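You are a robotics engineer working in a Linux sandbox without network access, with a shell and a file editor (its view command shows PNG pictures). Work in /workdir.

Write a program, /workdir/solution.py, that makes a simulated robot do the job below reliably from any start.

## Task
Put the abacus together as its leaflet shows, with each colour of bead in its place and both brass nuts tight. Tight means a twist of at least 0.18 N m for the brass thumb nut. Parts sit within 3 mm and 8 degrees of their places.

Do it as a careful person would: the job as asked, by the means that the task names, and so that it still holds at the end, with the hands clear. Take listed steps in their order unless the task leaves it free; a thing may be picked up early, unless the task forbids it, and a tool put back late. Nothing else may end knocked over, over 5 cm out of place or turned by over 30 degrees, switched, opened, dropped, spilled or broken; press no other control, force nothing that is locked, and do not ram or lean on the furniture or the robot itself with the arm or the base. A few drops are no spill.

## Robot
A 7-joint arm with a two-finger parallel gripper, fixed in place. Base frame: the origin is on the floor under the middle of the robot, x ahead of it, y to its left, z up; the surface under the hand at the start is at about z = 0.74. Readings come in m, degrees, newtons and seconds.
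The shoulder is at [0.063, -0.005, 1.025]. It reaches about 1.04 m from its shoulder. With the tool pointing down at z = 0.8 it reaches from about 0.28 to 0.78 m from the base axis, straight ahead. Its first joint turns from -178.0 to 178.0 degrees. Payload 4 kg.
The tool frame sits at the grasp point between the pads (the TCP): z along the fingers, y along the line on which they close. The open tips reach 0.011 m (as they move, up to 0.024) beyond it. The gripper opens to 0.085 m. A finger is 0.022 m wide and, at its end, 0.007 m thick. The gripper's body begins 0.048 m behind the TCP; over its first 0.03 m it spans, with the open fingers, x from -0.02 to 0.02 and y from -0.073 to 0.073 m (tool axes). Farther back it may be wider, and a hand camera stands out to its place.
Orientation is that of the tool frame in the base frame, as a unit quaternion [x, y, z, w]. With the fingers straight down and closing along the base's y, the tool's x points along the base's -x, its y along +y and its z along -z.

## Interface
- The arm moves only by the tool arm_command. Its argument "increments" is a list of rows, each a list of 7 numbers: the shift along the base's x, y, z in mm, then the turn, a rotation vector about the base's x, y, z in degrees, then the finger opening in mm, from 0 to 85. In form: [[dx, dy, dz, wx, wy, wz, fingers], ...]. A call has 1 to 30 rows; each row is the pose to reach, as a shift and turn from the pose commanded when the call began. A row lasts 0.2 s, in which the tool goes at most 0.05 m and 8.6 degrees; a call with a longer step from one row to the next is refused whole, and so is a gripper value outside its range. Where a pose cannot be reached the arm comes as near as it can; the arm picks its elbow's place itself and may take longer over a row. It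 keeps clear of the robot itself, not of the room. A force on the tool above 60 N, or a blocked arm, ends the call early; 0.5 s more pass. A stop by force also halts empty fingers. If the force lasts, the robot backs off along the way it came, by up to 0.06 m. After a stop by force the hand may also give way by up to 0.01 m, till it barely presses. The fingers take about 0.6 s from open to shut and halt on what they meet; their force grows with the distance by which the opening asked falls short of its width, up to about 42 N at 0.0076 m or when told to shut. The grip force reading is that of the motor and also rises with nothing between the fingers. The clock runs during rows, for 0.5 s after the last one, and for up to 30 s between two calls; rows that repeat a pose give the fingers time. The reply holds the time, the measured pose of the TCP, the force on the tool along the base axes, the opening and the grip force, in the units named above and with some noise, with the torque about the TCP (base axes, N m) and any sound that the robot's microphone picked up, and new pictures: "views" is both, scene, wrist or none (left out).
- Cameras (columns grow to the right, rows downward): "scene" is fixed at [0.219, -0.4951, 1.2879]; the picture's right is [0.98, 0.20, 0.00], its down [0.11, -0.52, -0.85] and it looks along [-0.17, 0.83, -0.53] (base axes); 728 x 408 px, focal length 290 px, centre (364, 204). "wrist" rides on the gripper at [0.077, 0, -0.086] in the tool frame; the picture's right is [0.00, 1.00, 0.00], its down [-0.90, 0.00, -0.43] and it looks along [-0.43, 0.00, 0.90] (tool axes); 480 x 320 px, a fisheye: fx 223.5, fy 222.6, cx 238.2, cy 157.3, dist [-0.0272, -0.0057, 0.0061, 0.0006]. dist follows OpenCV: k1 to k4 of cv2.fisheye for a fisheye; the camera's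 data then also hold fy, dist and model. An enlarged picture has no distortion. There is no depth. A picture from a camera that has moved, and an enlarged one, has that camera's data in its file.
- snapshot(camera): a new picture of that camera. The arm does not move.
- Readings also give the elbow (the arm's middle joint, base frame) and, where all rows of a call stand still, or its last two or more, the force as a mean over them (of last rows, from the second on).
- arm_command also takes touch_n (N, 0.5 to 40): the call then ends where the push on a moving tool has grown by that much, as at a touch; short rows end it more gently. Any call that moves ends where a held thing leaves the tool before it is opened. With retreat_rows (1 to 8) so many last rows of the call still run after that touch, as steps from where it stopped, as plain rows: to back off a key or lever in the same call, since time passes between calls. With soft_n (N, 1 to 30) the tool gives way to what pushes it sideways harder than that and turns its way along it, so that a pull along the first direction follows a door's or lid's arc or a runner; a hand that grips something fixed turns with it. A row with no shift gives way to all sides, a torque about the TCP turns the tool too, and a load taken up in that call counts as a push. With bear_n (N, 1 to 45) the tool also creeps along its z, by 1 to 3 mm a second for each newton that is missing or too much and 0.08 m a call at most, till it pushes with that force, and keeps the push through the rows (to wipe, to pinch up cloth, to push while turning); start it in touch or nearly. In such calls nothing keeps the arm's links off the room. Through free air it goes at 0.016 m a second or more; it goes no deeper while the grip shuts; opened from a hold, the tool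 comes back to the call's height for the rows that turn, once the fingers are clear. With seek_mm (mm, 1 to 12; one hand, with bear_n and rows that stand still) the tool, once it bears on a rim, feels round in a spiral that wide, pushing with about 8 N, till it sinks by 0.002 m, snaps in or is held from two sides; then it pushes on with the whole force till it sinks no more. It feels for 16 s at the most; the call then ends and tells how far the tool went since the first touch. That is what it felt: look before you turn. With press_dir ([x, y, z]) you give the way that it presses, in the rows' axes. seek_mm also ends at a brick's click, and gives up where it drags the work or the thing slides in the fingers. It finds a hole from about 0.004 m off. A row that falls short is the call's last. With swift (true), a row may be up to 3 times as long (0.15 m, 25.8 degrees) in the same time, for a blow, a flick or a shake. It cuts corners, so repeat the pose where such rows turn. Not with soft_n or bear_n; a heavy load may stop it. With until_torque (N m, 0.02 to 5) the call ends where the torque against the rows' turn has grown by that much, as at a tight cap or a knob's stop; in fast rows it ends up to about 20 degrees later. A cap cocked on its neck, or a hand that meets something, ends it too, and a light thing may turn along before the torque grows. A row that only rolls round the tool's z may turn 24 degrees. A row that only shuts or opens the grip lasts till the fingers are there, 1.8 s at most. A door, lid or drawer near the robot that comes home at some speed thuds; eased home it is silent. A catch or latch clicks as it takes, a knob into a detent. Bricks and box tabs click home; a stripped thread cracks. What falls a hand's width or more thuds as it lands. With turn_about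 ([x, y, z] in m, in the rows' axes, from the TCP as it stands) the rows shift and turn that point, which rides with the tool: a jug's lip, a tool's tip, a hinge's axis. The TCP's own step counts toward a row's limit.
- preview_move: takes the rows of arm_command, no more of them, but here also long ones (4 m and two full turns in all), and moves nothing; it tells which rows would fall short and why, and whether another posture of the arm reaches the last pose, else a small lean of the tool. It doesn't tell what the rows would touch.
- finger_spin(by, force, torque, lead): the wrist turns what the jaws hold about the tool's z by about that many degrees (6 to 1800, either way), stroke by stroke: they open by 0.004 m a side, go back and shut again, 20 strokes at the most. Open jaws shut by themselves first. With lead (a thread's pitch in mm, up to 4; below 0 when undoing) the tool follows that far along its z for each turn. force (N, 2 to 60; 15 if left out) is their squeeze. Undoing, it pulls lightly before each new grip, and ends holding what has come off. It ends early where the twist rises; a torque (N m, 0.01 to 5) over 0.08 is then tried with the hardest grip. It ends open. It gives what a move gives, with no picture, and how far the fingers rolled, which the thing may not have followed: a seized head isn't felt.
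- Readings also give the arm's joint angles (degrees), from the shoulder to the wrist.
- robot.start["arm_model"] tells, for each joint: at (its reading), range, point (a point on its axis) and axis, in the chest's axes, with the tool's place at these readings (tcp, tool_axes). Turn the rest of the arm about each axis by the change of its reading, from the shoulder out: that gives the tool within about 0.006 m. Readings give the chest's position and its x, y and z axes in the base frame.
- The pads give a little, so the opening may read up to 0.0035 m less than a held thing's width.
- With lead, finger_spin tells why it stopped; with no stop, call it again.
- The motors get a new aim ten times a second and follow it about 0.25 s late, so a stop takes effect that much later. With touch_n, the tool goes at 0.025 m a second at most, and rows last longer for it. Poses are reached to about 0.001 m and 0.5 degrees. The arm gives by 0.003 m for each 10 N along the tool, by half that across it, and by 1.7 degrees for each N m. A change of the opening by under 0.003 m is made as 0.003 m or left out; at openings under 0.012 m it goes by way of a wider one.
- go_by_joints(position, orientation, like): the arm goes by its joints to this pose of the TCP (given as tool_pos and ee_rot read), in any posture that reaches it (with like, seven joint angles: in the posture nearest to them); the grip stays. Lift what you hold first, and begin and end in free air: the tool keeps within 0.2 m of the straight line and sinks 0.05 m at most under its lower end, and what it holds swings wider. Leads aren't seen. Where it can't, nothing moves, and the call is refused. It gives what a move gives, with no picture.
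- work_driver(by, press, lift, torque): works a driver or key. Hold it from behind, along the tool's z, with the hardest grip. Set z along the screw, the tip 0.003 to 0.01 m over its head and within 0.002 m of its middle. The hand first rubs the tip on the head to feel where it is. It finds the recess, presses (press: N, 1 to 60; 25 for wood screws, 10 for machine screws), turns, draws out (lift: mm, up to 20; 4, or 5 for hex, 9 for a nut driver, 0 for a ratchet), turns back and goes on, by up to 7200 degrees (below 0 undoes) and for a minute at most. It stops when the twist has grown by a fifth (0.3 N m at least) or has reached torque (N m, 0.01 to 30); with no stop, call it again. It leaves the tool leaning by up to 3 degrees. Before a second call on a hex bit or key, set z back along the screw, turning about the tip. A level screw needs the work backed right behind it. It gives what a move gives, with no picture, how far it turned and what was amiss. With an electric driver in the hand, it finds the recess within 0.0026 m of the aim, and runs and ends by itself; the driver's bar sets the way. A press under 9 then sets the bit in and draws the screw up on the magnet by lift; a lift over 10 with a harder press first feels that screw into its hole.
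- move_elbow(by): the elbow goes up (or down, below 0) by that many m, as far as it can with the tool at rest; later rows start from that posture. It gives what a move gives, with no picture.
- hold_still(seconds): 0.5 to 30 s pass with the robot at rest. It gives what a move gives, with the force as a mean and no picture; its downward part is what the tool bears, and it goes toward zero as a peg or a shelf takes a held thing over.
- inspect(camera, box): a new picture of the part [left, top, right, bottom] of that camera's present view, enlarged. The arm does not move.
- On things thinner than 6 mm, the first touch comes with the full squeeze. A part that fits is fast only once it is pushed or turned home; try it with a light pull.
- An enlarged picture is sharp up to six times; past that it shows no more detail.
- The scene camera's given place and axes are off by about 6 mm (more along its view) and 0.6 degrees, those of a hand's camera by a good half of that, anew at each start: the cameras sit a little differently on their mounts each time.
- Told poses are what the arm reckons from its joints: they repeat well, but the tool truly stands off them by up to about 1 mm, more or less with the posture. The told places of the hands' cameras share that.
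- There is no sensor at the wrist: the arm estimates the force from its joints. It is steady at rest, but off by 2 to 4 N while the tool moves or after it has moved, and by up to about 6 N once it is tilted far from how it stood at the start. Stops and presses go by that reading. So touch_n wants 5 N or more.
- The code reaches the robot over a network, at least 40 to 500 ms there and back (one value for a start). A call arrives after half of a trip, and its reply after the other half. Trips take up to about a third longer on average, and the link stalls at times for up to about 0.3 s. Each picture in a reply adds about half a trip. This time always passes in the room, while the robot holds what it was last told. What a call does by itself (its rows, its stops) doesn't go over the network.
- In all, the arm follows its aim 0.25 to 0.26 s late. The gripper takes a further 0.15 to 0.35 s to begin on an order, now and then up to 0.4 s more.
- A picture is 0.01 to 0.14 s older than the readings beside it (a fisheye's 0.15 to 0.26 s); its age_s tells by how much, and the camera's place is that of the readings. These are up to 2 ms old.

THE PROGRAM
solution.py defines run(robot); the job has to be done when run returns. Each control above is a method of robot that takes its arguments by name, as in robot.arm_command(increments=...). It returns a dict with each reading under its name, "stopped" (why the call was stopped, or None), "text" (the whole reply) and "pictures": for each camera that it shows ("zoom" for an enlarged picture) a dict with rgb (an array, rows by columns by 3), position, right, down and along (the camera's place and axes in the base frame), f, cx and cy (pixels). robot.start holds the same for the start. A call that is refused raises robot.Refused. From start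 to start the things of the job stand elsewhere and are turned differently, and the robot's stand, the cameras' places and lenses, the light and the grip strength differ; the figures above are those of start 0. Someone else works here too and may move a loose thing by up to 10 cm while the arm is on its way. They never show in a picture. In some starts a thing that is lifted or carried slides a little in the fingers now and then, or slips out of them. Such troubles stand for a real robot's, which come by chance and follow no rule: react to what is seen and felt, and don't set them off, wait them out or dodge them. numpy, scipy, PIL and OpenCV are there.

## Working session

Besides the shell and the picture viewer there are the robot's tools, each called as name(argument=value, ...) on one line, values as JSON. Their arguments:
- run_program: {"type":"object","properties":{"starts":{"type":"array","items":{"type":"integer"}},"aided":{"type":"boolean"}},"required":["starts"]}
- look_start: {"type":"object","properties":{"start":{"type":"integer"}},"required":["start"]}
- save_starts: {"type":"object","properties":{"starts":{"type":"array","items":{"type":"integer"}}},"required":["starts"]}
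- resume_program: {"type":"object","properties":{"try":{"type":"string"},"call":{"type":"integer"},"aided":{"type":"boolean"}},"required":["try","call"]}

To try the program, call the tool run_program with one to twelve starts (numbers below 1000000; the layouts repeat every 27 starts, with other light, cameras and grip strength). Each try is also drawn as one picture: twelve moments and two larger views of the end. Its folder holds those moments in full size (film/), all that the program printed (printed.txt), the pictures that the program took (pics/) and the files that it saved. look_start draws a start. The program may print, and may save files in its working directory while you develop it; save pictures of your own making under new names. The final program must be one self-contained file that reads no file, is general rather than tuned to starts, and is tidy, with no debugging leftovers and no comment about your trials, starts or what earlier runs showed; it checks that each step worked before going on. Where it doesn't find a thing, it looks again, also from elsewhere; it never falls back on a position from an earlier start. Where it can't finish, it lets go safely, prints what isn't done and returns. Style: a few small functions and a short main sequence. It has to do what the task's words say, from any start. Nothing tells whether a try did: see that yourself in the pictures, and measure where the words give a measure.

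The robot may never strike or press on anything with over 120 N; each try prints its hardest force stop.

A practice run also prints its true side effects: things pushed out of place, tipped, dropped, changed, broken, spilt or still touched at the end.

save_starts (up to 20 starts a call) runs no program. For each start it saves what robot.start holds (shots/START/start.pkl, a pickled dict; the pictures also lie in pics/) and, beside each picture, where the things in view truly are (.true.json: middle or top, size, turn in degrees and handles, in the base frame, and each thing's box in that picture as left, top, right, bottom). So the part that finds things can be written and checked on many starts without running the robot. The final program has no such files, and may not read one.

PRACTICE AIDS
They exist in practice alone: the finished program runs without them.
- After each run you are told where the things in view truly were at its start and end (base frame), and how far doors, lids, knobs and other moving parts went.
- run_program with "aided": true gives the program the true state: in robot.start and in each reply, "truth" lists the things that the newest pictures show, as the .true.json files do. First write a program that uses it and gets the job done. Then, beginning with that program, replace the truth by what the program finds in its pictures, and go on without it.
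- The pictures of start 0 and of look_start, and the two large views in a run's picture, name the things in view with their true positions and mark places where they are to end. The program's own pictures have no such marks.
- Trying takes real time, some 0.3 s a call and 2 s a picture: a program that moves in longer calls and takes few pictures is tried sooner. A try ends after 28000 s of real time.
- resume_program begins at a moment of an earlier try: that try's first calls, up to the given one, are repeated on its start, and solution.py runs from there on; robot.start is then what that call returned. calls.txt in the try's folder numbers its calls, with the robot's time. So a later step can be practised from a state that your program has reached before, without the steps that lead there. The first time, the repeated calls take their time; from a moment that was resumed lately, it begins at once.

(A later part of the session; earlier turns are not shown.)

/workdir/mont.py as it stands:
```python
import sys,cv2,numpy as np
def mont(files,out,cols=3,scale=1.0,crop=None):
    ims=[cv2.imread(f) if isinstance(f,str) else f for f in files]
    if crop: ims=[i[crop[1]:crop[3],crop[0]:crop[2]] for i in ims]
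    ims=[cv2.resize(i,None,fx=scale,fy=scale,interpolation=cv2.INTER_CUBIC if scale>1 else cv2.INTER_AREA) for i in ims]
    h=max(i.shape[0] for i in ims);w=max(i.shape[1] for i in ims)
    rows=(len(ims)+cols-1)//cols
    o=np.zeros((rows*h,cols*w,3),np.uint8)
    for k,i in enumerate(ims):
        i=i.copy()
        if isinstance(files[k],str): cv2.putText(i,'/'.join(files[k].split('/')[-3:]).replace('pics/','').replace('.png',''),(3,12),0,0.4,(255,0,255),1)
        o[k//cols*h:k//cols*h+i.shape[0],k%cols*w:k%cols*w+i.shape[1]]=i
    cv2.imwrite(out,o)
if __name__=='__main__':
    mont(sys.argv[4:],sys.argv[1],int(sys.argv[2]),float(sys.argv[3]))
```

run_program(starts=[0], aided=true)

```text
start 0: the program ran to its end; ended at 6 s after 8 calls; force stops 0; side effects: none; picture: runs/003_start0/film.png
truly, at the start (base frame, m): abacus frame middle [0.514, 0.322, 0.854], turned -45.0 degrees; brown bead middle [0.289, 0.384, 0.759], turned 99.0 degrees; yellow bead middle [0.619, -0.063, 0.759], turned -48.0 degrees; brown bead middle [0.525, 0.111, 0.759], turned 64.0 degrees; brown bead middle [0.351, 0.423, 0.759], turned -131.0 degrees; yellow bead middle [0.312, 0.502, 0.759], turned 87.0 degrees; brown bead middle [0.377, 0.18, 0.759], turned 121.0 degrees; brown bead middle [0.3, 0.252, 0.759], turned -35.0 degrees; yellow bead middle [0.507, 0.045, 0.759], turned 18.0 degrees; brown bead middle [0.667, 0.161, 0.759], turned 153.0 degrees; brown bead middle [0.24, 0.435, 0.759], turned -21.0 degrees; yellow bead middle [0.818, 0.24, 0.75], turned 79.0 degrees; brown bead middle [0.43, 0.595, 0.759], turned -37.0 degrees; red bead middle [0.684, 0.036, 0.759], turned 119.0 degrees; red bead middle [0.174, 0.375, 0.759], turned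 81.0 degrees; red bead middle [0.724, 0.105, 0.759], turned -62.0 degrees
truly, at the end (base frame, m): abacus frame middle [0.514, 0.322, 0.854], turned -45.0 degrees; brown bead middle [0.289, 0.384, 0.759], turned 99.0 degrees; yellow bead middle [0.619, -0.063, 0.759], turned -48.0 degrees; brown bead middle [0.525, 0.111, 0.759], turned 64.0 degrees; brown bead middle [0.351, 0.423, 0.759], turned -131.0 degrees; yellow bead middle [0.312, 0.502, 0.759], turned 87.0 degrees; brown bead middle [0.377, 0.18, 0.759], turned 121.0 degrees; brown bead middle [0.3, 0.252, 0.759], turned -35.0 degrees; yellow bead middle [0.507, 0.045, 0.759], turned 18.0 degrees; brown bead middle [0.667, 0.161, 0.759], turned 153.0 degrees; brown bead middle [0.24, 0.435, 0.759], turned -21.0 degrees; yellow bead middle [0.818, 0.24, 0.75], turned 79.0 degrees; brown bead middle [0.43, 0.595, 0.759], turned -37.0 degrees; red bead middle [0.684, 0.036, 0.759], turned 119.0 degrees; red bead middle [0.174, 0.375, 0.759], turned 81.0 degrees; red bead middle [0.724, 0.105, 0.759], turned -62.0 degrees
: [0.042, 0.042, 0.02], 'yaw': -131.0, 'tilt': 0, 'foot_top_z': [0.749, 0.769]}, {'name': 'yellow bead', 'centre': [0.312, 0.502, 0.759], 'size': [0.042, 0.042, 0.02], 'yaw': 87.0, 'tilt': 0, 'foot_top_z': [0.749, 0.769]}, {'name': 'brown bead', 'centre': [0.377, 0.18, 0.759], 'size': [0.042, 0.042, 0.02], 'yaw': 121.0, 'tilt': 0, 'foot_top_z': [0.749, 0.769]}, {'name': 'brown bead', 'centre': [0.3, 0.252, 0.759], 'size': [0.042, 0.042, 0.02], 'yaw': -35.0, 'tilt': 0, 'foot_top_z': [0.749, 0.769]}, {'name': 'yellow bead', 'centre': [0.507, 0.045, 0.759], 'size': [0.042, 0.042, 0.02], 'yaw': 18.0, 'tilt': 0, 'foot_top_z': [0.749, 0.769]}, {'name': 'brown bead', 'centre': [0.667, 0.161, 0.759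], 'size': [0.042, 0.042, 0.02], 'yaw': 153.0, 'tilt': 0, 'foot_top_z': [0.749, 0.769]}, {'name': 'brown bead', 'centre': [0.24, 0.435, 0.759], 'size': [0.042, 0.042, 0.02], 'yaw': -21.0, 'tilt': 0, 'foot_top_z': [0.749, 0.769]}, {'name': 'yellow bead', 'centre': [0.818, 0.24, 0.75], 'size': [0.042, 0.042, 0.02], 'yaw': 79.0, 'tilt': 0, 'foot_top_z': [0.74, 0.76]}, {'name': 'brown bead', 'centre': [0.43, 0.595, 0.759], 'size': [0.042, 0.042, 0.02], 'yaw': -37.0, 'tilt': 0, 'foot_top_z': [0.749, 0.769]}, {'name': 'red bead', 'centre': [0.684, 0.036, 0.759], 'size': [0.042, 0.042, 0.02], 'yaw': 119.0, 'tilt': 0, 'foot_top_z': [0.749, 0.769]}, {'name': 'red bead', 'centre': [0.174, 0.375, 0.759], 'size': [0.042, 0.042, 0.02], 'yaw': 81.0, 'tilt': 0, 'foot_top_z': [0.749, 0.769]}, {'name': 'red bead', 'centre': [0.724, 0.105, 0.759], 'size': [0.042, 0.042, 0.02], 'yaw': -62.0, 'tilt': 0, 'foot_top_z': [0.749, 0.769]}]
clock: 4.9
tool_pos: [0.5265, 0.3765, 1.1353]
ee_rot: [-0.276, 0.961, 0.002, 0.002]
force: [-0.9, -0.2, -1.4]
wrist_torque: [-0.14, -0.19, 0.0]
opening: 0.0852
gripper_force: 0.1
joint angles: [38.5, 49.3, -1.9, 13.2, 1.4, 117.2, 173.0]
elbow: [0.3129, 0.1941, 1.2991]
out of reach, approached as far as the arm can: row 6 (row 6: joint 6, 7 at its end (1 is at the shoulder); short by 0.011 m and 2.0 degrees)
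joints allow a turn about the tool's z of: [350.0, 0.0]
chest position: [-0.0001, -0.0001, 1.0248]
chest axes: [[1.0, 0.0, 0.0], [0.0, 1.0, 0.0], [0.0, 0.0, 1.0]]
1.62 times; it has an f, cx and cy of its own {'position': array([0.4617, 0.336 , 1.2208]), 'right': array([-0.5292,  0.8485,  0.0035]), 'down': array([0.7648, 0.4753, 0.4351]), 'along': array([ 0.3675,  0.2329, -0.9004]), 'f': 361.8, 'cx': 235.2, 'cy': 200.3, 'age_s': 0.243, 'rgb': (480, 480, 3)}
```

```bash
cd /workdir; ls -R runs/003_start0 | head -60; cat runs/003_start0/calls.txt; cut -c1-700 runs/003_start0/printed.txt; python3 mont.py tmp/a.png 3 1.2 runs/003_start0/pics/*zoom*.png
```

```text
runs/003_start0:
calls.txt
film
film.png
pics
printed.txt
solution.py

runs/003_start0/film:
00_0s.png
01_0s.png
02_0s.png
03_5s.png
04_5s.png
05_5s.png
06_5s.png
07_5s.png
08_5s.png
09_6s.png
10_6s.png
11_6s.png

runs/003_start0/pics:
000_scene.json
000_scene.png
000_wrist.json
000_wrist.png
001_zoom.json
001_zoom.png
002_zoom.json
002_zoom.png
003_zoom.json
003_zoom.png
004_zoom.json
004_zoom.png
005_zoom.json
005_zoom.png
006_zoom.json
006_zoom.png
007_scene.json
007_scene.png
007_wrist.json
007_wrist.png
008_zoom.json
008_zoom.png
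1 0.2 s inspect
2 0.7 s inspect
3 1.2 s inspect
4 1.6 s inspect
5 2.0 s inspect
6 2.5 s inspect
7 4.9 s arm_command
8 5.4 s inspect
dict_keys(['stopped', 'text', 'clock', 'tool_pos', 'ee_rot', 'force', 'wrist_torque', 'opening', 'gripper_force', 'joint angles', 'elbow', 'chest position', 'chest axes', 'truth', 'pictures', 'arm_model'])
[{'name': 'abacus frame', 'centre': [0.514, 0.322, 0.854], 'size': [0.25, 0.085, 0.21], 'yaw': -45.0, 'tilt': 0, 'foot_top_z': [0.749, 0.958]}, {'name': 'brown bead', 'centre': [0.289, 0.384, 0.759], 'size': [0.042, 0.042, 0.02], 'yaw': 99.0, 'tilt': 0, 'foot_top_z': [0.749, 0.769]}, {'name': 'yellow bead', 'centre': [0.619, -0.063, 0.759], 'size': [0.042, 0.042, 0.02], 'yaw': -48.0, 'tilt': 0, 'foot_top_z': [0.749, 0.769]}, {'name': 'brown bead', 'centre': [0.525, 0.111, 0.759], 'size': [0.042, 0.042, 0.02], 'yaw': 64.0, 'tilt': 0, 'foot_top_z': [0.749, 0.769]}, {'name': 'brown bead', 'centre': [0.351, 0.423, 0.759], 'size': [0.042, 0.042, 0.02], 'yaw': -131.0, 'tilt': 0, 'foot_top_z': [0.7
2.72 times; it has an f, cx and cy of its own {'position': array([ 0.219 , -0.4951,  1.2879]), 'right': array([0.9801, 0.1986, 0.    ]), 'down': array([ 0.1051, -0.5188, -0.8484]), 'along': array([-0.1685,  0.8315, -0.5294]), 'f': 790.2, 'cx': -250.7, 'cy': 282.9, 'age_s': 0.137, 'rgb': (408, 728, 3)}
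[{'name': 'abacus frame', 'centre': [0.514, 0.322, 0.854], 'size': [0.25, 0.085, 0.21], 'yaw': -45.0, 'tilt': 0, 'foot_top_z': [0.749, 0.958]}, {'name': 'brown bead', 'centre': [0.289, 0.384, 0.759], 'size': [0.042, 0.042, 0.02], 'yaw': 99.0, 'tilt': 0, 'foot_top_z': [0.749, 0.769]}, {'name': 'yellow bead', 'centre': [0.619, -0.063, 0.759], 'size': [0.042, 0.042, 0.02], 'yaw': -48.0, 'tilt': 0, 'foot_top_z': [0.749, 0.769]}, {'name': 'brown bead', 'centre': [0.525, 0.111, 0.759], 'size': [0.042, 0.042, 0.02], 'yaw': 64.0, 'tilt': 0, 'foot_top_z': [0.749, 0.769]}, {'name': 'brown bead', 'centre': [0.351, 0.423, 0.759], 'size': [0.042, 0.042, 0.02], 'yaw': -131.0, 'tilt': 0, 'foot_top_z': [0.7
0.91 times; it has an f, cx and cy of its own {'position': array([0.3157, 0.2417, 1.1933]), 'right': array([9.e-04, 1.e+00, 7.e-04]), 'down': array([ 0.9027, -0.0011,  0.4303]), 'along': array([ 4.303e-01,  2.000e-04, -9.027e-01]), 'f': 204.5, 'cx': 41.4, 'cy': 41.4, 'age_s': 0.22, 'rgb': (480, 480, 3)}
[{'name': 'abacus frame', 'centre': [0.514, 0.322, 0.854], 'size': [0.25, 0.085, 0.21], 'yaw': -45.0, 'tilt': 0, 'foot_top_z': [0.749, 0.958]}, {'name': 'brown bead', 'centre': [0.289, 0.384, 0.759], 'size': [0.042, 0.042, 0.02], 'yaw': 99.0, 'tilt': 0, 'foot_top_z': [0.749, 0.769]}, {'name': 'yellow bead', 'centre': [0.619, -0.063, 0.759], 'size': [0.042, 0.042, 0.02], 'yaw': -48.0, 'tilt': 0, 'foot_top_z': [0.749, 0.769]}, {'name': 'brown bead', 'centre': [0.525, 0.111, 0.759], 'size': [0.042, 0.042, 0.02], 'yaw': 64.0, 'tilt': 0, 'foot_top_z': [0.749, 0.769]}, {'name': 'brown bead', 'centre': [0.351, 0.423, 0.759], 'size': [0.042, 0.042, 0.02], 'yaw': -131.0, 'tilt': 0, 'foot_top_z': [0.7
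5.62 times; it has an f, cx and cy of its own {'position': array([0.3157, 0.2417, 1.1933]), 'right': array([9.e-04, 1.e+00, 7.e-04]), 'down': array([ 0.9027, -0.0011,  0.4302]), 'along': array([ 4.302e-01,  2.000e-04, -9.027e-01]), 'f': 1255.1, 'cx': 351.2, 'cy': 522.8, 'age_s': 0.235, 'rgb': (480, 480, 3)}
[{'name': 'abacus frame', 'centre': [0.514, 0.322, 0.854], 'size': [0.25, 0.085, 0.21], 'yaw': -45.0, 'tilt': 0, 'foot_top_z': [0.749, 0.958]}, {'name': 'brown bead', 'centre': [0.289, 0.384, 0.759], 'size': [0.042, 0.042, 0.02], 'yaw': 99.0, 'tilt': 0, 'foot_top_z': [0.749, 0.769]}, {'name': 'yellow bead', 'centre': [0.619, -0.063, 0.759], 'size': [0.042, 0.042, 0.02], 'yaw': -48.0, 'tilt': 0, 'foot_top_z': [0.749, 0.769]}, {'name': 'brown bead', 'centre': [0.525, 0.111, 0.759], 'size': [0.042, 0.042, 0.02], 'yaw': 64.0, 'tilt': 0, 'foot_top_z': [0.749, 0.769]}, {'name': 'brown bead', 'centre': [0.351, 0.423, 0.759], 'size': [0.042, 0.042, 0.02], 'yaw': -131.0, 'tilt': 0, 'foot_top_z': [0.7
1.16 times; it has an f, cx and cy of its own {'position': array([0.3157, 0.2417, 1.1932]), 'right': array([9.e-04, 1.e+00, 6.e-04]), 'down': array([ 0.9027, -0.001 ,  0.4302]), 'along': array([ 4.302e-01,  2.000e-04, -9.027e-01]), 'f': 258.3, 'cx': -74.2, 'cy': 553.8, 'age_s': 0.223, 'rgb': (480, 480, 3)}
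[{'name': 'abacus frame', 'centre': [0.514, 0.322, 0.854], 'size': [0.25, 0.085, 0.21], 'yaw': -45.0, 'tilt': 0, 'foot_top_z': [0.749, 0.958]}, {'name': 'brown bead', 'centre': [0.289, 0.384, 0.759], 'size': [0.042, 0.042, 0.02], 'yaw': 99.0, 'tilt': 0, 'foot_top_z': [0.749, 0.769]}, {'name': 'yellow bead', 'centre': [0.619, -0.063, 0.759], 'size': [0.042, 0.042, 0.02], 'yaw': -48.0, 'tilt': 0, 'foot_top_z': [0.749, 0.769]}, {'name': 'brown bead', 'centre': [0.525, 0.111, 0.759], 'size': [0.042, 0.042, 0.02], 'yaw': 64.0, 'tilt': 0, 'foot_top_z': [0.749, 0.769]}, {'name': 'brown bead', 'centre': [0.351, 0.423, 0.759], 'size': [0.042, 0.042, 0.02], 'yaw': -131.0, 'tilt': 0, 'foot_top_z': [0.7
5.10 times; it has an f, cx and cy of its own {'position': array([ 0.219 , -0.4951,  1.2879]), 'right': array([0.9801, 0.1986, 0.    ]), 'down': array([ 0.1051, -0.5188, -0.8484]), 'along': array([-0.1685,  0.8315, -0.5294]), 'f': 1481.6, 'cx': -967.1, 'cy': -81.6, 'age_s': 0.116, 'rgb': (408, 728, 3)}
[{'name': 'abacus frame', 'centre': [0.514, 0.322, 0.854], 'size': [0.25, 0.085, 0.21], 'yaw': -45.0, 'tilt': 0, 'foot_top_z': [0.749, 0.958]}, {'name': 'brown bead', 'centre': [0.289, 0.384, 0.759], 'size': [0.042, 0.042, 0.02], 'yaw': 99.0, 'tilt': 0, 'foot_top_z': [0.749, 0.769]}, {'name': 'yellow bead', 'centre': [0.619, -0.063, 0.759], 'size': [0.042, 0.042, 0.02], 'yaw': -48.0, 'tilt': 0, 'foot_top_z': [0.749, 0.769]}, {'name': 'brown bead', 'centre': [0.525, 0.111, 0.759], 'size': [0.042, 0.042, 0.02], 'yaw': 64.0, 'tilt': 0, 'foot_top_z': [0.749, 0.769]}, {'name': 'brown bead', 'centre': [0.351, 0.423, 0.759], 'size': [0.042, 0.042, 0.02], 'yaw': -131.0, 'tilt': 0, 'foot_top_z': [0.7
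3.55 times; it has an f, cx and cy of its own {'position': array([ 0.219 , -0.4951,  1.2879]), 'right': array([0.9801, 0.1986, 0.    ]), 'down': array([ 0.1051, -0.5188, -0.8484]), 'along': array([-0.1685,  0.8315, -0.5294]), 'f': 1030.7, 'cx': -189.5, 'cy': 227.1, 'age_s': 0.111, 'rgb': (408, 728, 3)}
[{'name': 'abacus frame', 'centre': [0.514, 0.322, 0.854], 'size': [0.25, 0.085, 0.21], 'yaw': -45.0, 'tilt': 0, 'foot_top_z': [0.749, 0.958]}, {'name': 'brown bead', 'centre': [0.289, 0.384, 0.759], 'size': [0.042, 0.042, 0.02], 'yaw': 99.0, 'tilt': 0, 'foot_top_z': [0.749, 0.769]}, {'name': 'yellow bead', 'centre': [0.619, -0.063, 0.759], 'size': [0.042, 0.042, 0.02], 'yaw': -48.0, 'tilt': 0, 'foot_top_z': [0.749, 0.769]}, {'name': 'brown bead', 'centre': [0.525, 0.111, 0.759], 'size': [0.042, 0.042, 0.02], 'yaw': 64.0, 'tilt': 0, 'foot_top_z': [0.749, 0.769]}, {'name': 'brown bead', 'centre': [0.351, 0.423, 0.759], 'size': [0.042, 0.042, 0.02], 'yaw': -131.0, 'tilt': 0, 'foot_top_z': [0.7
clock: 4.9
tool_pos: [0.5265, 0.3765, 1.1353]
ee_rot: [-0.276, 0.961, 0.002, 0.002]
force: [-0.9, -0.2, -1.4]
wrist_torque: [-0.14, -0.19, 0.0]
opening: 0.0852
gripper_force: 0.1
joint angles: [38.5, 49.3, -1.9, 13.2, 1.4, 117.2, 173.0]
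elbow: [0.3129, 0.1941, 1.2991]
out of reach, approached as far as the arm can: row 6 (row 6: joint 6, 7 at its end (1 is at the shoulder); short by 0.011 m and 2.0 degrees)
joints allow a turn about the tool's z of: [350.0, 0.0]
chest position: [-0.0001, -0.0001, 1.0248]
chest axes: [[1.0, 0.0, 0.0], [0.0, 1.0, 0.0], [0.0, 0.0, 1.0]]
1.62 times; it has an f, cx and cy of its own {'position': array([0.4617, 0.336 , 1.2208]), 'right': array([-0.5292,  0.8485,  0.0035]), 'down': array([0.7648, 0.4753, 0.4351]), 'along': array([ 0.3675,  0.2329, -0.9004]), 'f': 361.8, 'cx': 235.2, 'cy': 200.3, 'age_s': 0.243, 'rgb': (480, 480, 3)}
```

View /workdir/tmp/a.png

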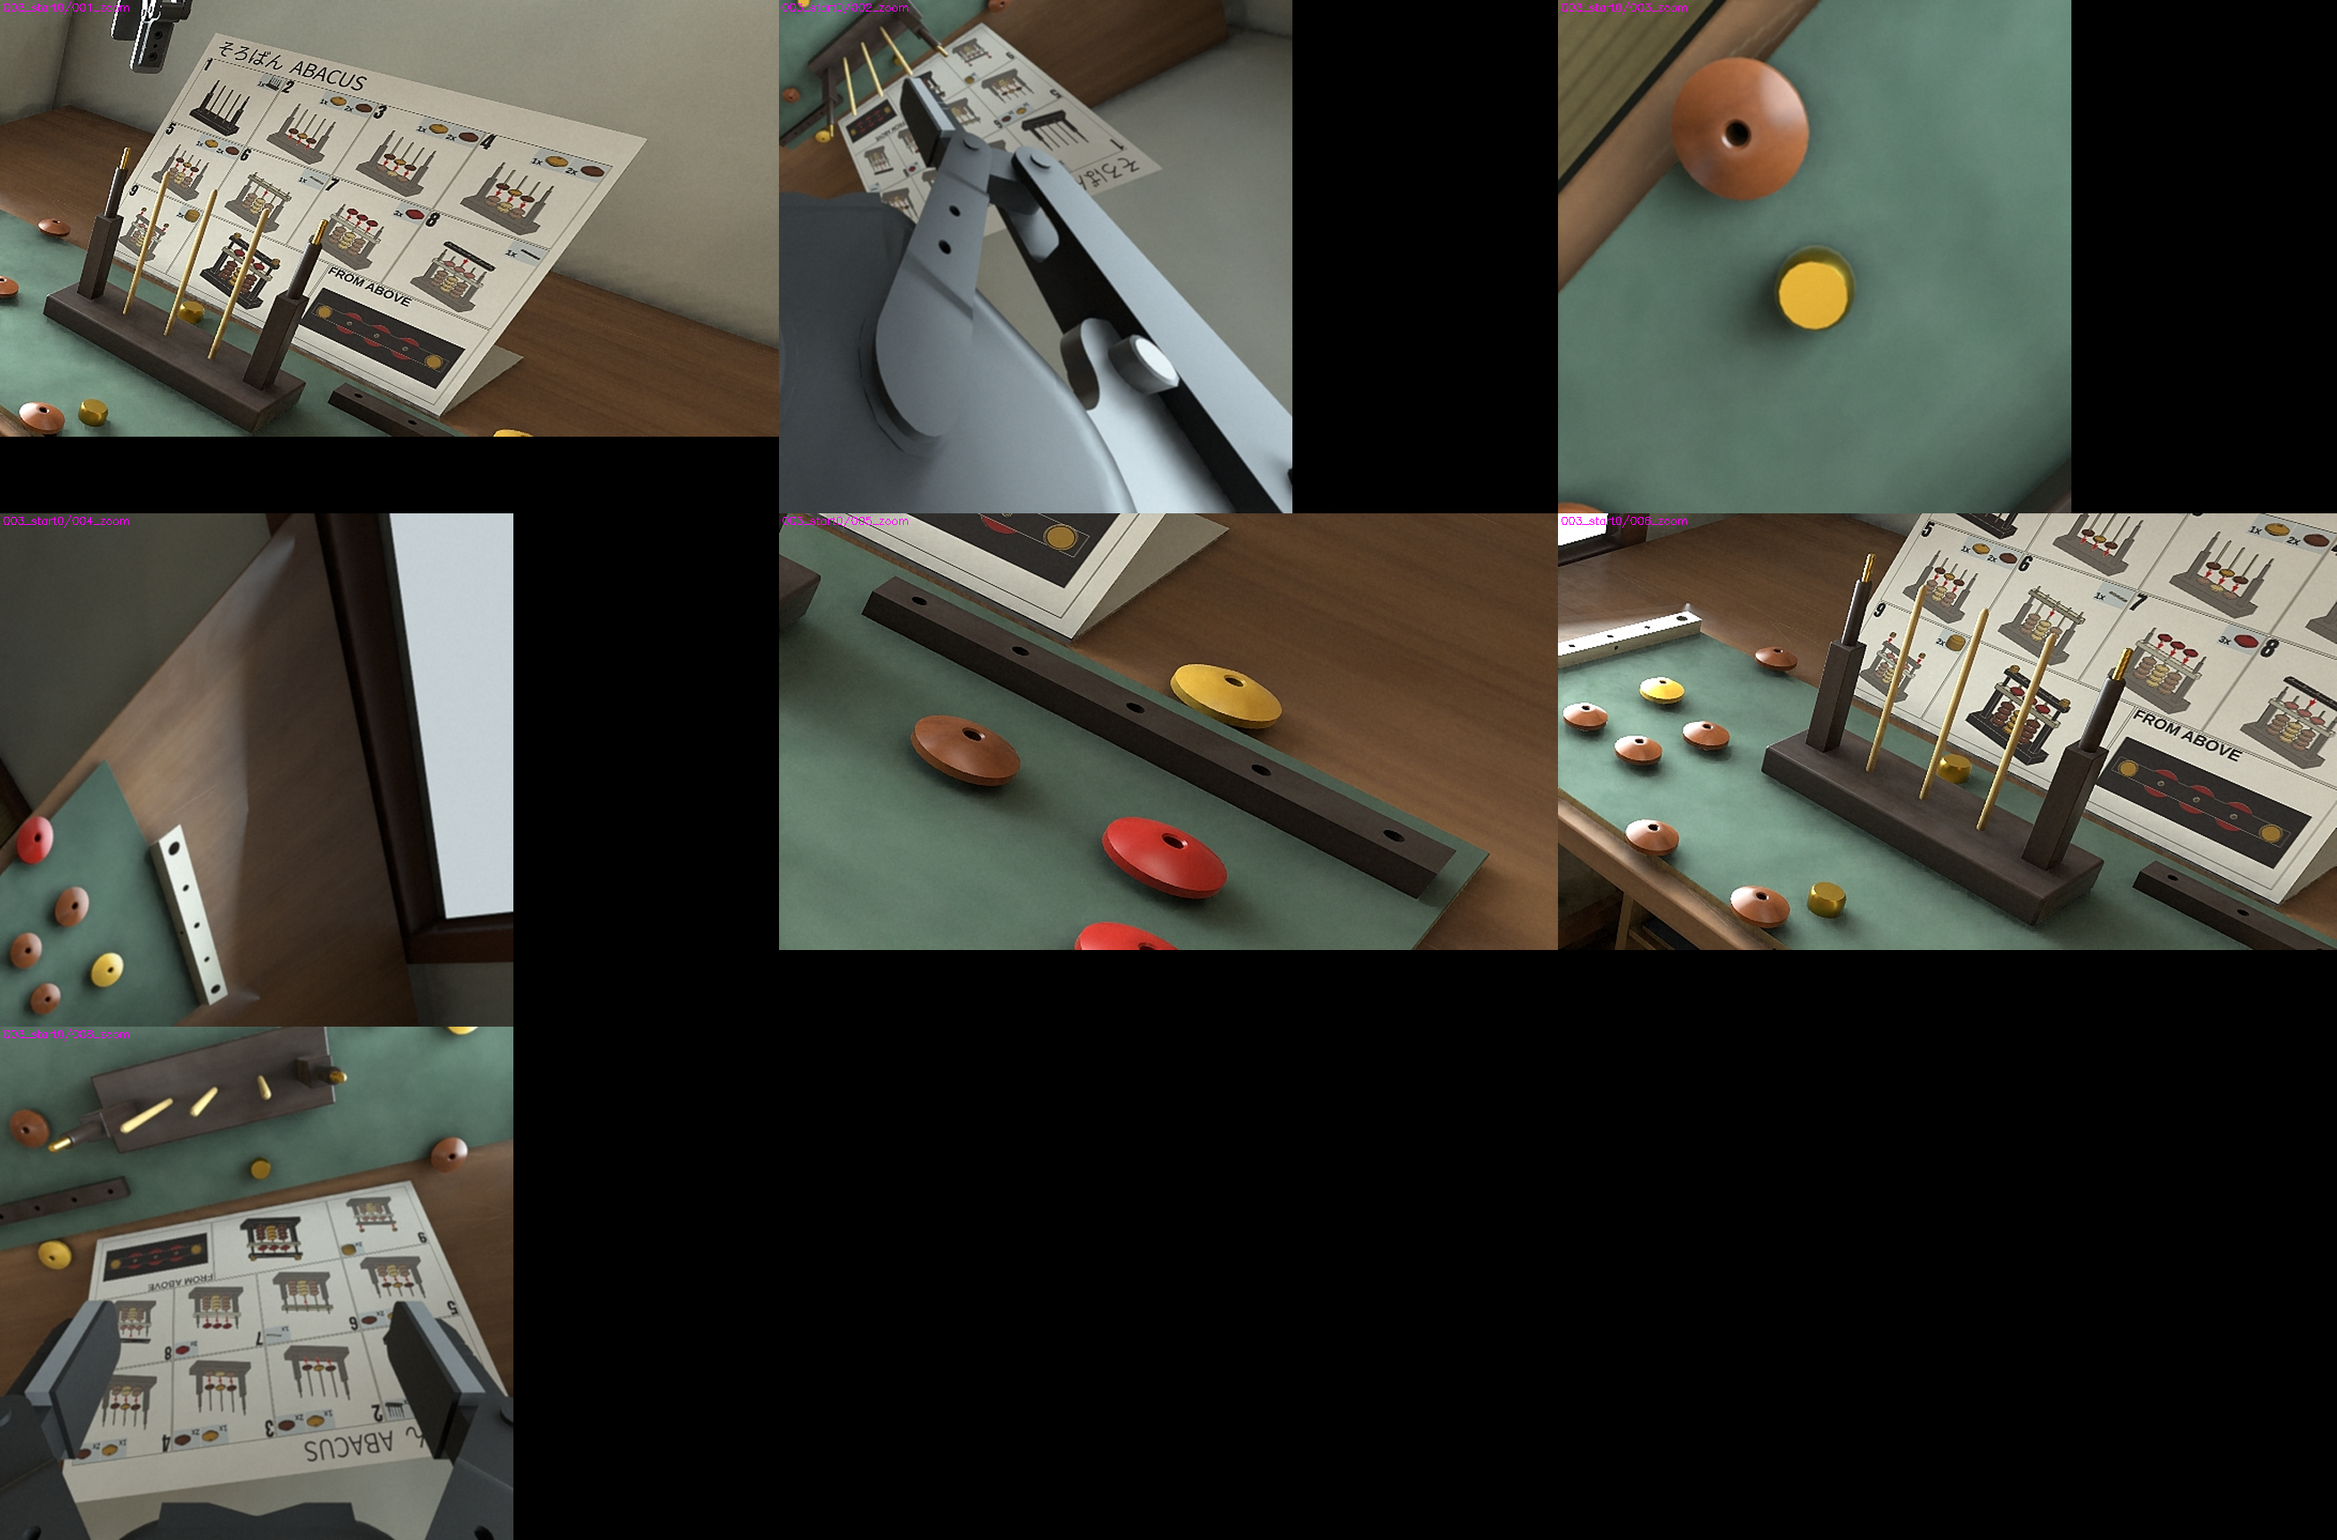

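View /workdir/runs/003_start0/film.png

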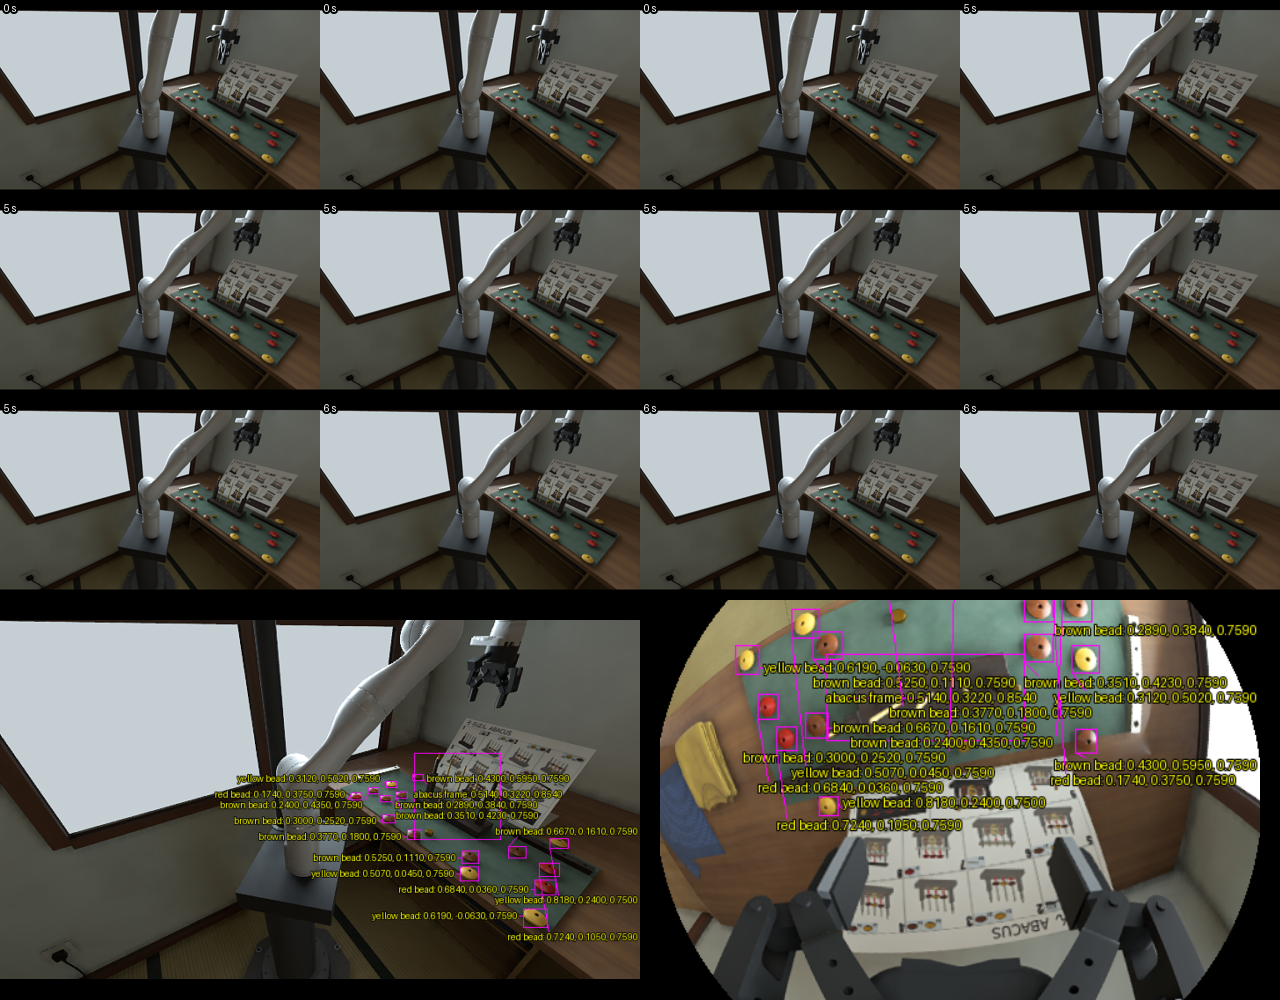

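```bash
cd /workdir; mkdir -p dev; cat > dev/lib0.py <<'E'
import numpy as np, cv2, pickle, time
from scipy.spatial.transform import Rotation as Rot
SH=np.array([0.06,0.0,1.025])
DOWN=Rot.from_euler('x',180,degrees=True)
def wrap(a): return (a+180)%360-180
def azim(p): return np.degrees(np.arctan2(p[1]-SH[1],p[0]-SH[0]))
def orient(h,lean=(0,0)): return Rot.from_rotvec([lean[0],lean[1],0],degrees=True)*Rot.from_euler('z',h,degrees=True)*DOWN
def leaned(h,t,d=None):
    d=np.radians(h if d is None else d)
    return orient(h,(t*np.sin(d),-t*np.cos(d)))
def split(R):
    z=R.apply([0,0,1]); ax=np.cross([0,0,-1],z); n=np.linalg.norm(ax)
    v=ax/max(n,1e-9)*np.degrees(np.arctan2(n,-z[2]))
    x=(Rot.from_rotvec(-v,degrees=True)*R).apply([1,0,0])
    return np.degrees(np.arctan2(x[1],x[0])),v[:2]
def project(c,P):
    q=(np.asarray(P,float)-c['position'])@np.array([c['right'],c['down'],c['along']]).T
    if 'dist' in c:
        r=np.hypot(q[...,0],q[...,1])+1e-12; t=np.arctan2(r,q[...,2]); k=c['dist']
        s=t*(1+k[0]*t**2+k[1]*t**4+k[2]*t**6+k[3]*t**8)/r
    else: s=1/q[...,2]
    return np.stack([c['cx']+c['f']*s*q[...,0],c['cy']+c.get('fy',c['f'])*s*q[...,1]],-1)
class Arm:
    def __init__(s,robot):
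        s.r=robot; s.note(robot.start); s.grip=85; s.log=[]
        w=robot.start['pictures'].get('wrist') or robot.snapshot(camera='wrist')['pictures']['wrist']
        s.lens={k:w[k] for k in ('f','fy','cx','cy','dist')}
        s.mount={k:s.R.inv().apply(w[k]) for k in ('right','down','along')}
        s.eye=s.R.inv().apply(w['position']-s.p)
    def note(s,r):
        s.last=r; s.p=np.array(r['tool_pos']); s.R=Rot.from_quat(r['ee_rot']); s.q=r['joint angles']; return r
    def say(s,tag=''):
        r=s.last
        extra=[l for l in r['text'].split('\n') if l.split(':')[0] not in ('clock','tool_pos','ee_rot','force','wrist_torque','opening','gripper_force','joint angles','elbow','chest position','chest axes')]
        h,l=split(s.R)
        print(tag,r['clock'],r['tool_pos'],round(h,1),l.round(2),'F',r['force'],'T',r['wrist_torque'],'op',r['opening'],r['gripper_force'],r['joint angles'],r['stopped'],extra)
    def go(s,p,R=None,grip=None,step=0.04,hold=1,**kw):
        p=np.array(p,float); R=s.R if R is None else R
        if grip is not None: s.grip=grip
        h0,l0=split(s.R); h1,l1=split(R); p0=s.p
        rel0=s.q[6]+wrap(h0-azim(p0)-s.q[6]); h0=azim(p0)+rel0; h1=azim(p)+wrap(h1-azim(p))
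        n=int(max(1,np.ceil(np.linalg.norm(p-p0)/step),np.ceil(np.hypot(h1-h0,np.linalg.norm(l1-l0))/7)))
        ts=list(np.arange(1,n+1)/n)+[1]*hold
        for i in range(0,len(ts),24):
            rows=[[*map(float,(p0+(p-p0)*t-s.p)*1000),*map(float,(orient(h0+(h1-h0)*t,l0+(l1-l0)*t)*s.R.inv()).as_rotvec(degrees=True)),s.grip] for t in ts[i:i+24]]
            r=s.note(s.r.arm_command(increments=rows,**kw))
            if r['stopped']: break
        s.say('go err %s'%((s.p-p)*1000).round(1))
        return r
    def cam(s): return dict(s.lens,position=s.p+s.R.apply(s.eye),**{k:s.R.apply(v) for k,v in s.mount.items()})
    def keep(s,r,name,tag):
        c=dict(r['pictures'][name]); c.update(tag=tag,tool_pos=s.p,ee_rot=s.R.as_quat(),truth=r.get('truth'),opening=s.last['opening'],q=s.q); s.log.append(c); return c
    def snap(s,tag='',camera='wrist'): return s.keep(s.r.snapshot(camera=camera),camera,tag)
    def zoom(s,P,half,tag='',camera='wrist'):
        c=s.cam() if camera=='wrist' else s.scene
        u,v=project(c,P); h=c['f']*half/np.linalg.norm(np.array(P)-c['position'])
        W,H=(480,320) if camera=='wrist' else (728,408)
        box=[int(max(0,u-h)),int(max(0,v-h)),int(min(W,u+h)),int(min(H,v+h))]
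        try: return s.keep(s.r.inspect(camera=camera,box=box),'zoom',tag)
        except s.r.Refused as e: print('refused',box,e)
    def save(s): pickle.dump(s.log,open('log.pkl','wb'))
E
cat dev/lib0.py - > solution.py <<'E'
def run(robot):
    a=Arm(robot); a.scene=robot.start['pictures']['scene']
    F=np.array([0.514,0.322,0.854]); u=np.array([.7071,-.7071,0]); n=np.array([.7071,.7071,0])
    def view(P,dist,h,t,off=-12):
        R=leaned(h,t); ang=np.radians(25.5+off)
        d=R.apply([-np.sin(ang),0,np.cos(ang)])
        a.go(np.array(P)-d*dist-R.apply(a.eye),R,hold=2)
    a.zoom(a.p+[0,0,.09],0.14,'gripper','scene')
    a.go([0.40,0.20,1.08],leaned(190,0))
    for h,t in ((190,-25),(150,-20),(100,0),(45,0),(-45,0),(-100,-20),(-135,-40)):
        view(F+[0,0,0.03],0.33,h,t); a.snap('frame'); a.zoom(F+[0,0,.02],0.15,'frame')
        a.zoom(F+[0,0,.06]+u*0.075,0.06,'frameR'); a.zoom(F+[0,0,.06]-u*0.075,0.06,'frameL')
        if h in(100,45): a.zoom(a.p+[0,0,.09],0.14,'gripper','scene')
    a.go([0.55,0.37,1.03],leaned(-130,-10),hold=2); a.snap('leaflet')
    for b in ([150,60,240,150],[230,60,320,150],[150,140,240,230],[230,140,320,230],[300,60,390,150]):
        a.keep(robot.inspect(camera='wrist',box=b),'zoom','leaflet')
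    a.go([0.42,0.2,1.05],leaned(0,0))
    for h in (-60,30,120):
        view([0.39,0.19,0.76],0.22,h,0); a.snap('nut'); a.zoom([0.395,0.19,0.76],0.05,'nut')
    a.go([0.3,0.4,1.05],leaned(100,0))
    for h in (110,20,-70):
        view([0.28,0.6,0.76],0.3,h,0); a.snap('beam'); a.zoom([0.28,0.6,0.76],0.14,'beam')
    a.go([0.3,0.4,1.05],leaned(0,0)); a.go([0.6,0.1,1.05],leaned(0,0))
    for h,t in ((45,20),(-135,-20)):
        view([0.74,0.23,0.76],0.3,h,t); a.snap('bar'); a.zoom([0.74,0.23,0.76],0.14,'bar')
    for c in a.log:
        if 'dist' in c: print(c['tag'],[(t['name'],t['centre'],t['size'],t['yaw']) for t in c['truth'] if 'bead' not in t['name']])
    a.save()
E
```

```text
(no output)
```

run_program(starts=[0], aided=true)

```text
start 0: the program ran to its end; ended at 92 s after 75 calls; force stops 0; side effects: none; picture: runs/004_start0/film.png
truly, at the start (base frame, m): abacus frame middle [0.514, 0.322, 0.854], turned -45.0 degrees; brown bead middle [0.289, 0.384, 0.759], turned 99.0 degrees; yellow bead middle [0.619, -0.063, 0.759], turned -48.0 degrees; brown bead middle [0.525, 0.111, 0.759], turned 64.0 degrees; brown bead middle [0.351, 0.423, 0.759], turned -131.0 degrees; yellow bead middle [0.312, 0.502, 0.759], turned 87.0 degrees; brown bead middle [0.377, 0.18, 0.759], turned 121.0 degrees; brown bead middle [0.3, 0.252, 0.759], turned -35.0 degrees; yellow bead middle [0.507, 0.045, 0.759], turned 18.0 degrees; brown bead middle [0.667, 0.161, 0.759], turned 153.0 degrees; brown bead middle [0.24, 0.435, 0.759], turned -21.0 degrees; yellow bead middle [0.818, 0.24, 0.75], turned 79.0 degrees; brown bead middle [0.43, 0.595, 0.759], turned -37.0 degrees; red bead middle [0.684, 0.036, 0.759], turned 119.0 degrees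; red bead middle [0.174, 0.375, 0.759], turned 81.0 degrees; red bead middle [0.724, 0.105, 0.759], turned -62.0 degrees
truly, at the end (base frame, m): abacus frame middle [0.514, 0.322, 0.854], turned -45.0 degrees; brown bead middle [0.289, 0.384, 0.759], turned 99.0 degrees; yellow bead middle [0.619, -0.063, 0.759], turned -48.0 degrees; brown bead middle [0.525, 0.111, 0.759], turned 64.0 degrees; brown bead middle [0.351, 0.423, 0.759], turned -131.0 degrees; yellow bead middle [0.312, 0.502, 0.759], turned 87.0 degrees; brown bead middle [0.377, 0.18, 0.759], turned 121.0 degrees; brown bead middle [0.3, 0.252, 0.759], turned -35.0 degrees; yellow bead middle [0.507, 0.045, 0.759], turned 18.0 degrees; brown bead middle [0.667, 0.161, 0.759], turned 153.0 degrees; brown bead middle [0.24, 0.435, 0.759], turned -21.0 degrees; yellow bead middle [0.818, 0.24, 0.75], turned 79.0 degrees; brown bead middle [0.43, 0.595, 0.759], turned -37.0 degrees; red bead middle [0.684, 0.036, 0.759], turned 119.0 degrees; red bead middle [0.174, 0.375, 0.759], turned 81.0 degrees; red bead middle [0.724, 0.105, 0.759], turned -62.0 degrees
.4] 72.3 [0.2784, 0.6059, 0.9652] -70.0 [0.13 0.19] F [-0.9, -0.9, -0.5] T [0.24, -0.23, -0.22] op 0.0852 0.1 [72.2, 51.5, 7.0, 40.7, -5.7, 88.0, -137.6] None ['mean force: [-0.79, -0.59, -0.44]', "joints allow a turn about the tool's z of: [40.0, -330.0]"]
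go err [-0.1 -0.5  0. ] 76.3 [0.2999, 0.3995, 1.05] -0.1 [ 0.23 -0.23] F [0.4, 0.2, -0.3] T [0.1, 0.09, -0.15] op 0.0852 0.3 [52.3, 22.1, -9.9, 78.5, 3.8, 79.4, -62.3] None ["joints allow a turn about the tool's z of: [120.0, -280.0]"]
go err [ 0.1 -0.7  0.3] 79.7 [0.6001, 0.0993, 1.0503] -0.0 [-0.34  0.34] F [-0.6, -0.7, -0.2] T [0.39, -0.12, -0.17] op 0.0852 0.0 [10.0, 34.3, -0.8, 58.1, 0.7, 88.0, -10.7] None ["joints allow a turn about the tool's z of: [180.0, -210.0]"]
go err [-0.   0.8  0.1] 82.6 [0.6857, 0.1775, 0.9512] 44.9 [ 14.28 -14.04] F [-0.4, -0.3, 0.1] T [0.1, -0.29, -0.02] op 0.0852 0.0 [2.0, 40.4, -16.0, 70.6, -0.4, 53.1, 32.4] None ['mean force: [-0.27, -0.24, 0.16]', "joints allow a turn about the tool's z of: [240.0, -180.0]"]
go err [-0.4  0.6  0.3] 90.6 [0.6944, 0.1844, 0.9556] -135.0 [ 14.12 -14.22] F [0.3, 0.3, -0.9] T [0.26, -0.17, -0.23] op 0.0852 0.0 [24.0, 41.4, 25.7, 68.9, -33.8, 60.1, -127.3] None ['mean force: [0.42, 0.09, -0.81]', "joints allow a turn about the tool's z of: [60.0, -350.0]"]
frame [('abacus frame', [0.514, 0.322, 0.854], [0.25, 0.085, 0.21], -45.0)]
frame [('abacus frame', [0.514, 0.322, 0.854], [0.25, 0.085, 0.21], -45.0)]
frame [('abacus frame', [0.514, 0.322, 0.854], [0.25, 0.085, 0.21], -45.0)]
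frame [('abacus frame', [0.514, 0.322, 0.854], [0.25, 0.085, 0.21], -45.0)]
frame [('abacus frame', [0.514, 0.322, 0.854], [0.25, 0.085, 0.21], -45.0)]
frame [('abacus frame', [0.514, 0.322, 0.854], [0.25, 0.085, 0.21], -45.0)]
frame [('abacus frame', [0.514, 0.322, 0.854], [0.25, 0.085, 0.21], -45.0)]
leaflet [('abacus frame', [0.514, 0.322, 0.854], [0.25, 0.085, 0.21], -45.0)]
nut [('abacus frame', [0.514, 0.322, 0.854], [0.25, 0.085, 0.21], -45.0)]
nut [('abacus frame', [0.514, 0.322, 0.854], [0.25, 0.085, 0.21], -45.0)]
nut [('abacus frame', [0.514, 0.322, 0.854], [0.25, 0.085, 0.21], -45.0)]
beam [('abacus frame', [0.514, 0.322, 0.854], [0.25, 0.085, 0.21], -45.0)]
beam [('abacus frame', [0.514, 0.322, 0.854], [0.25, 0.085, 0.21], -45.0)]
beam [('abacus frame', [0.514, 0.322, 0.854], [0.25, 0.085, 0.21], -45.0)]
bar [('abacus frame', [0.514, 0.322, 0.854], [0.25, 0.085, 0.21], -45.0)]
bar [('abacus frame', [0.514, 0.322, 0.854], [0.25, 0.085, 0.21], -45.0)]
```

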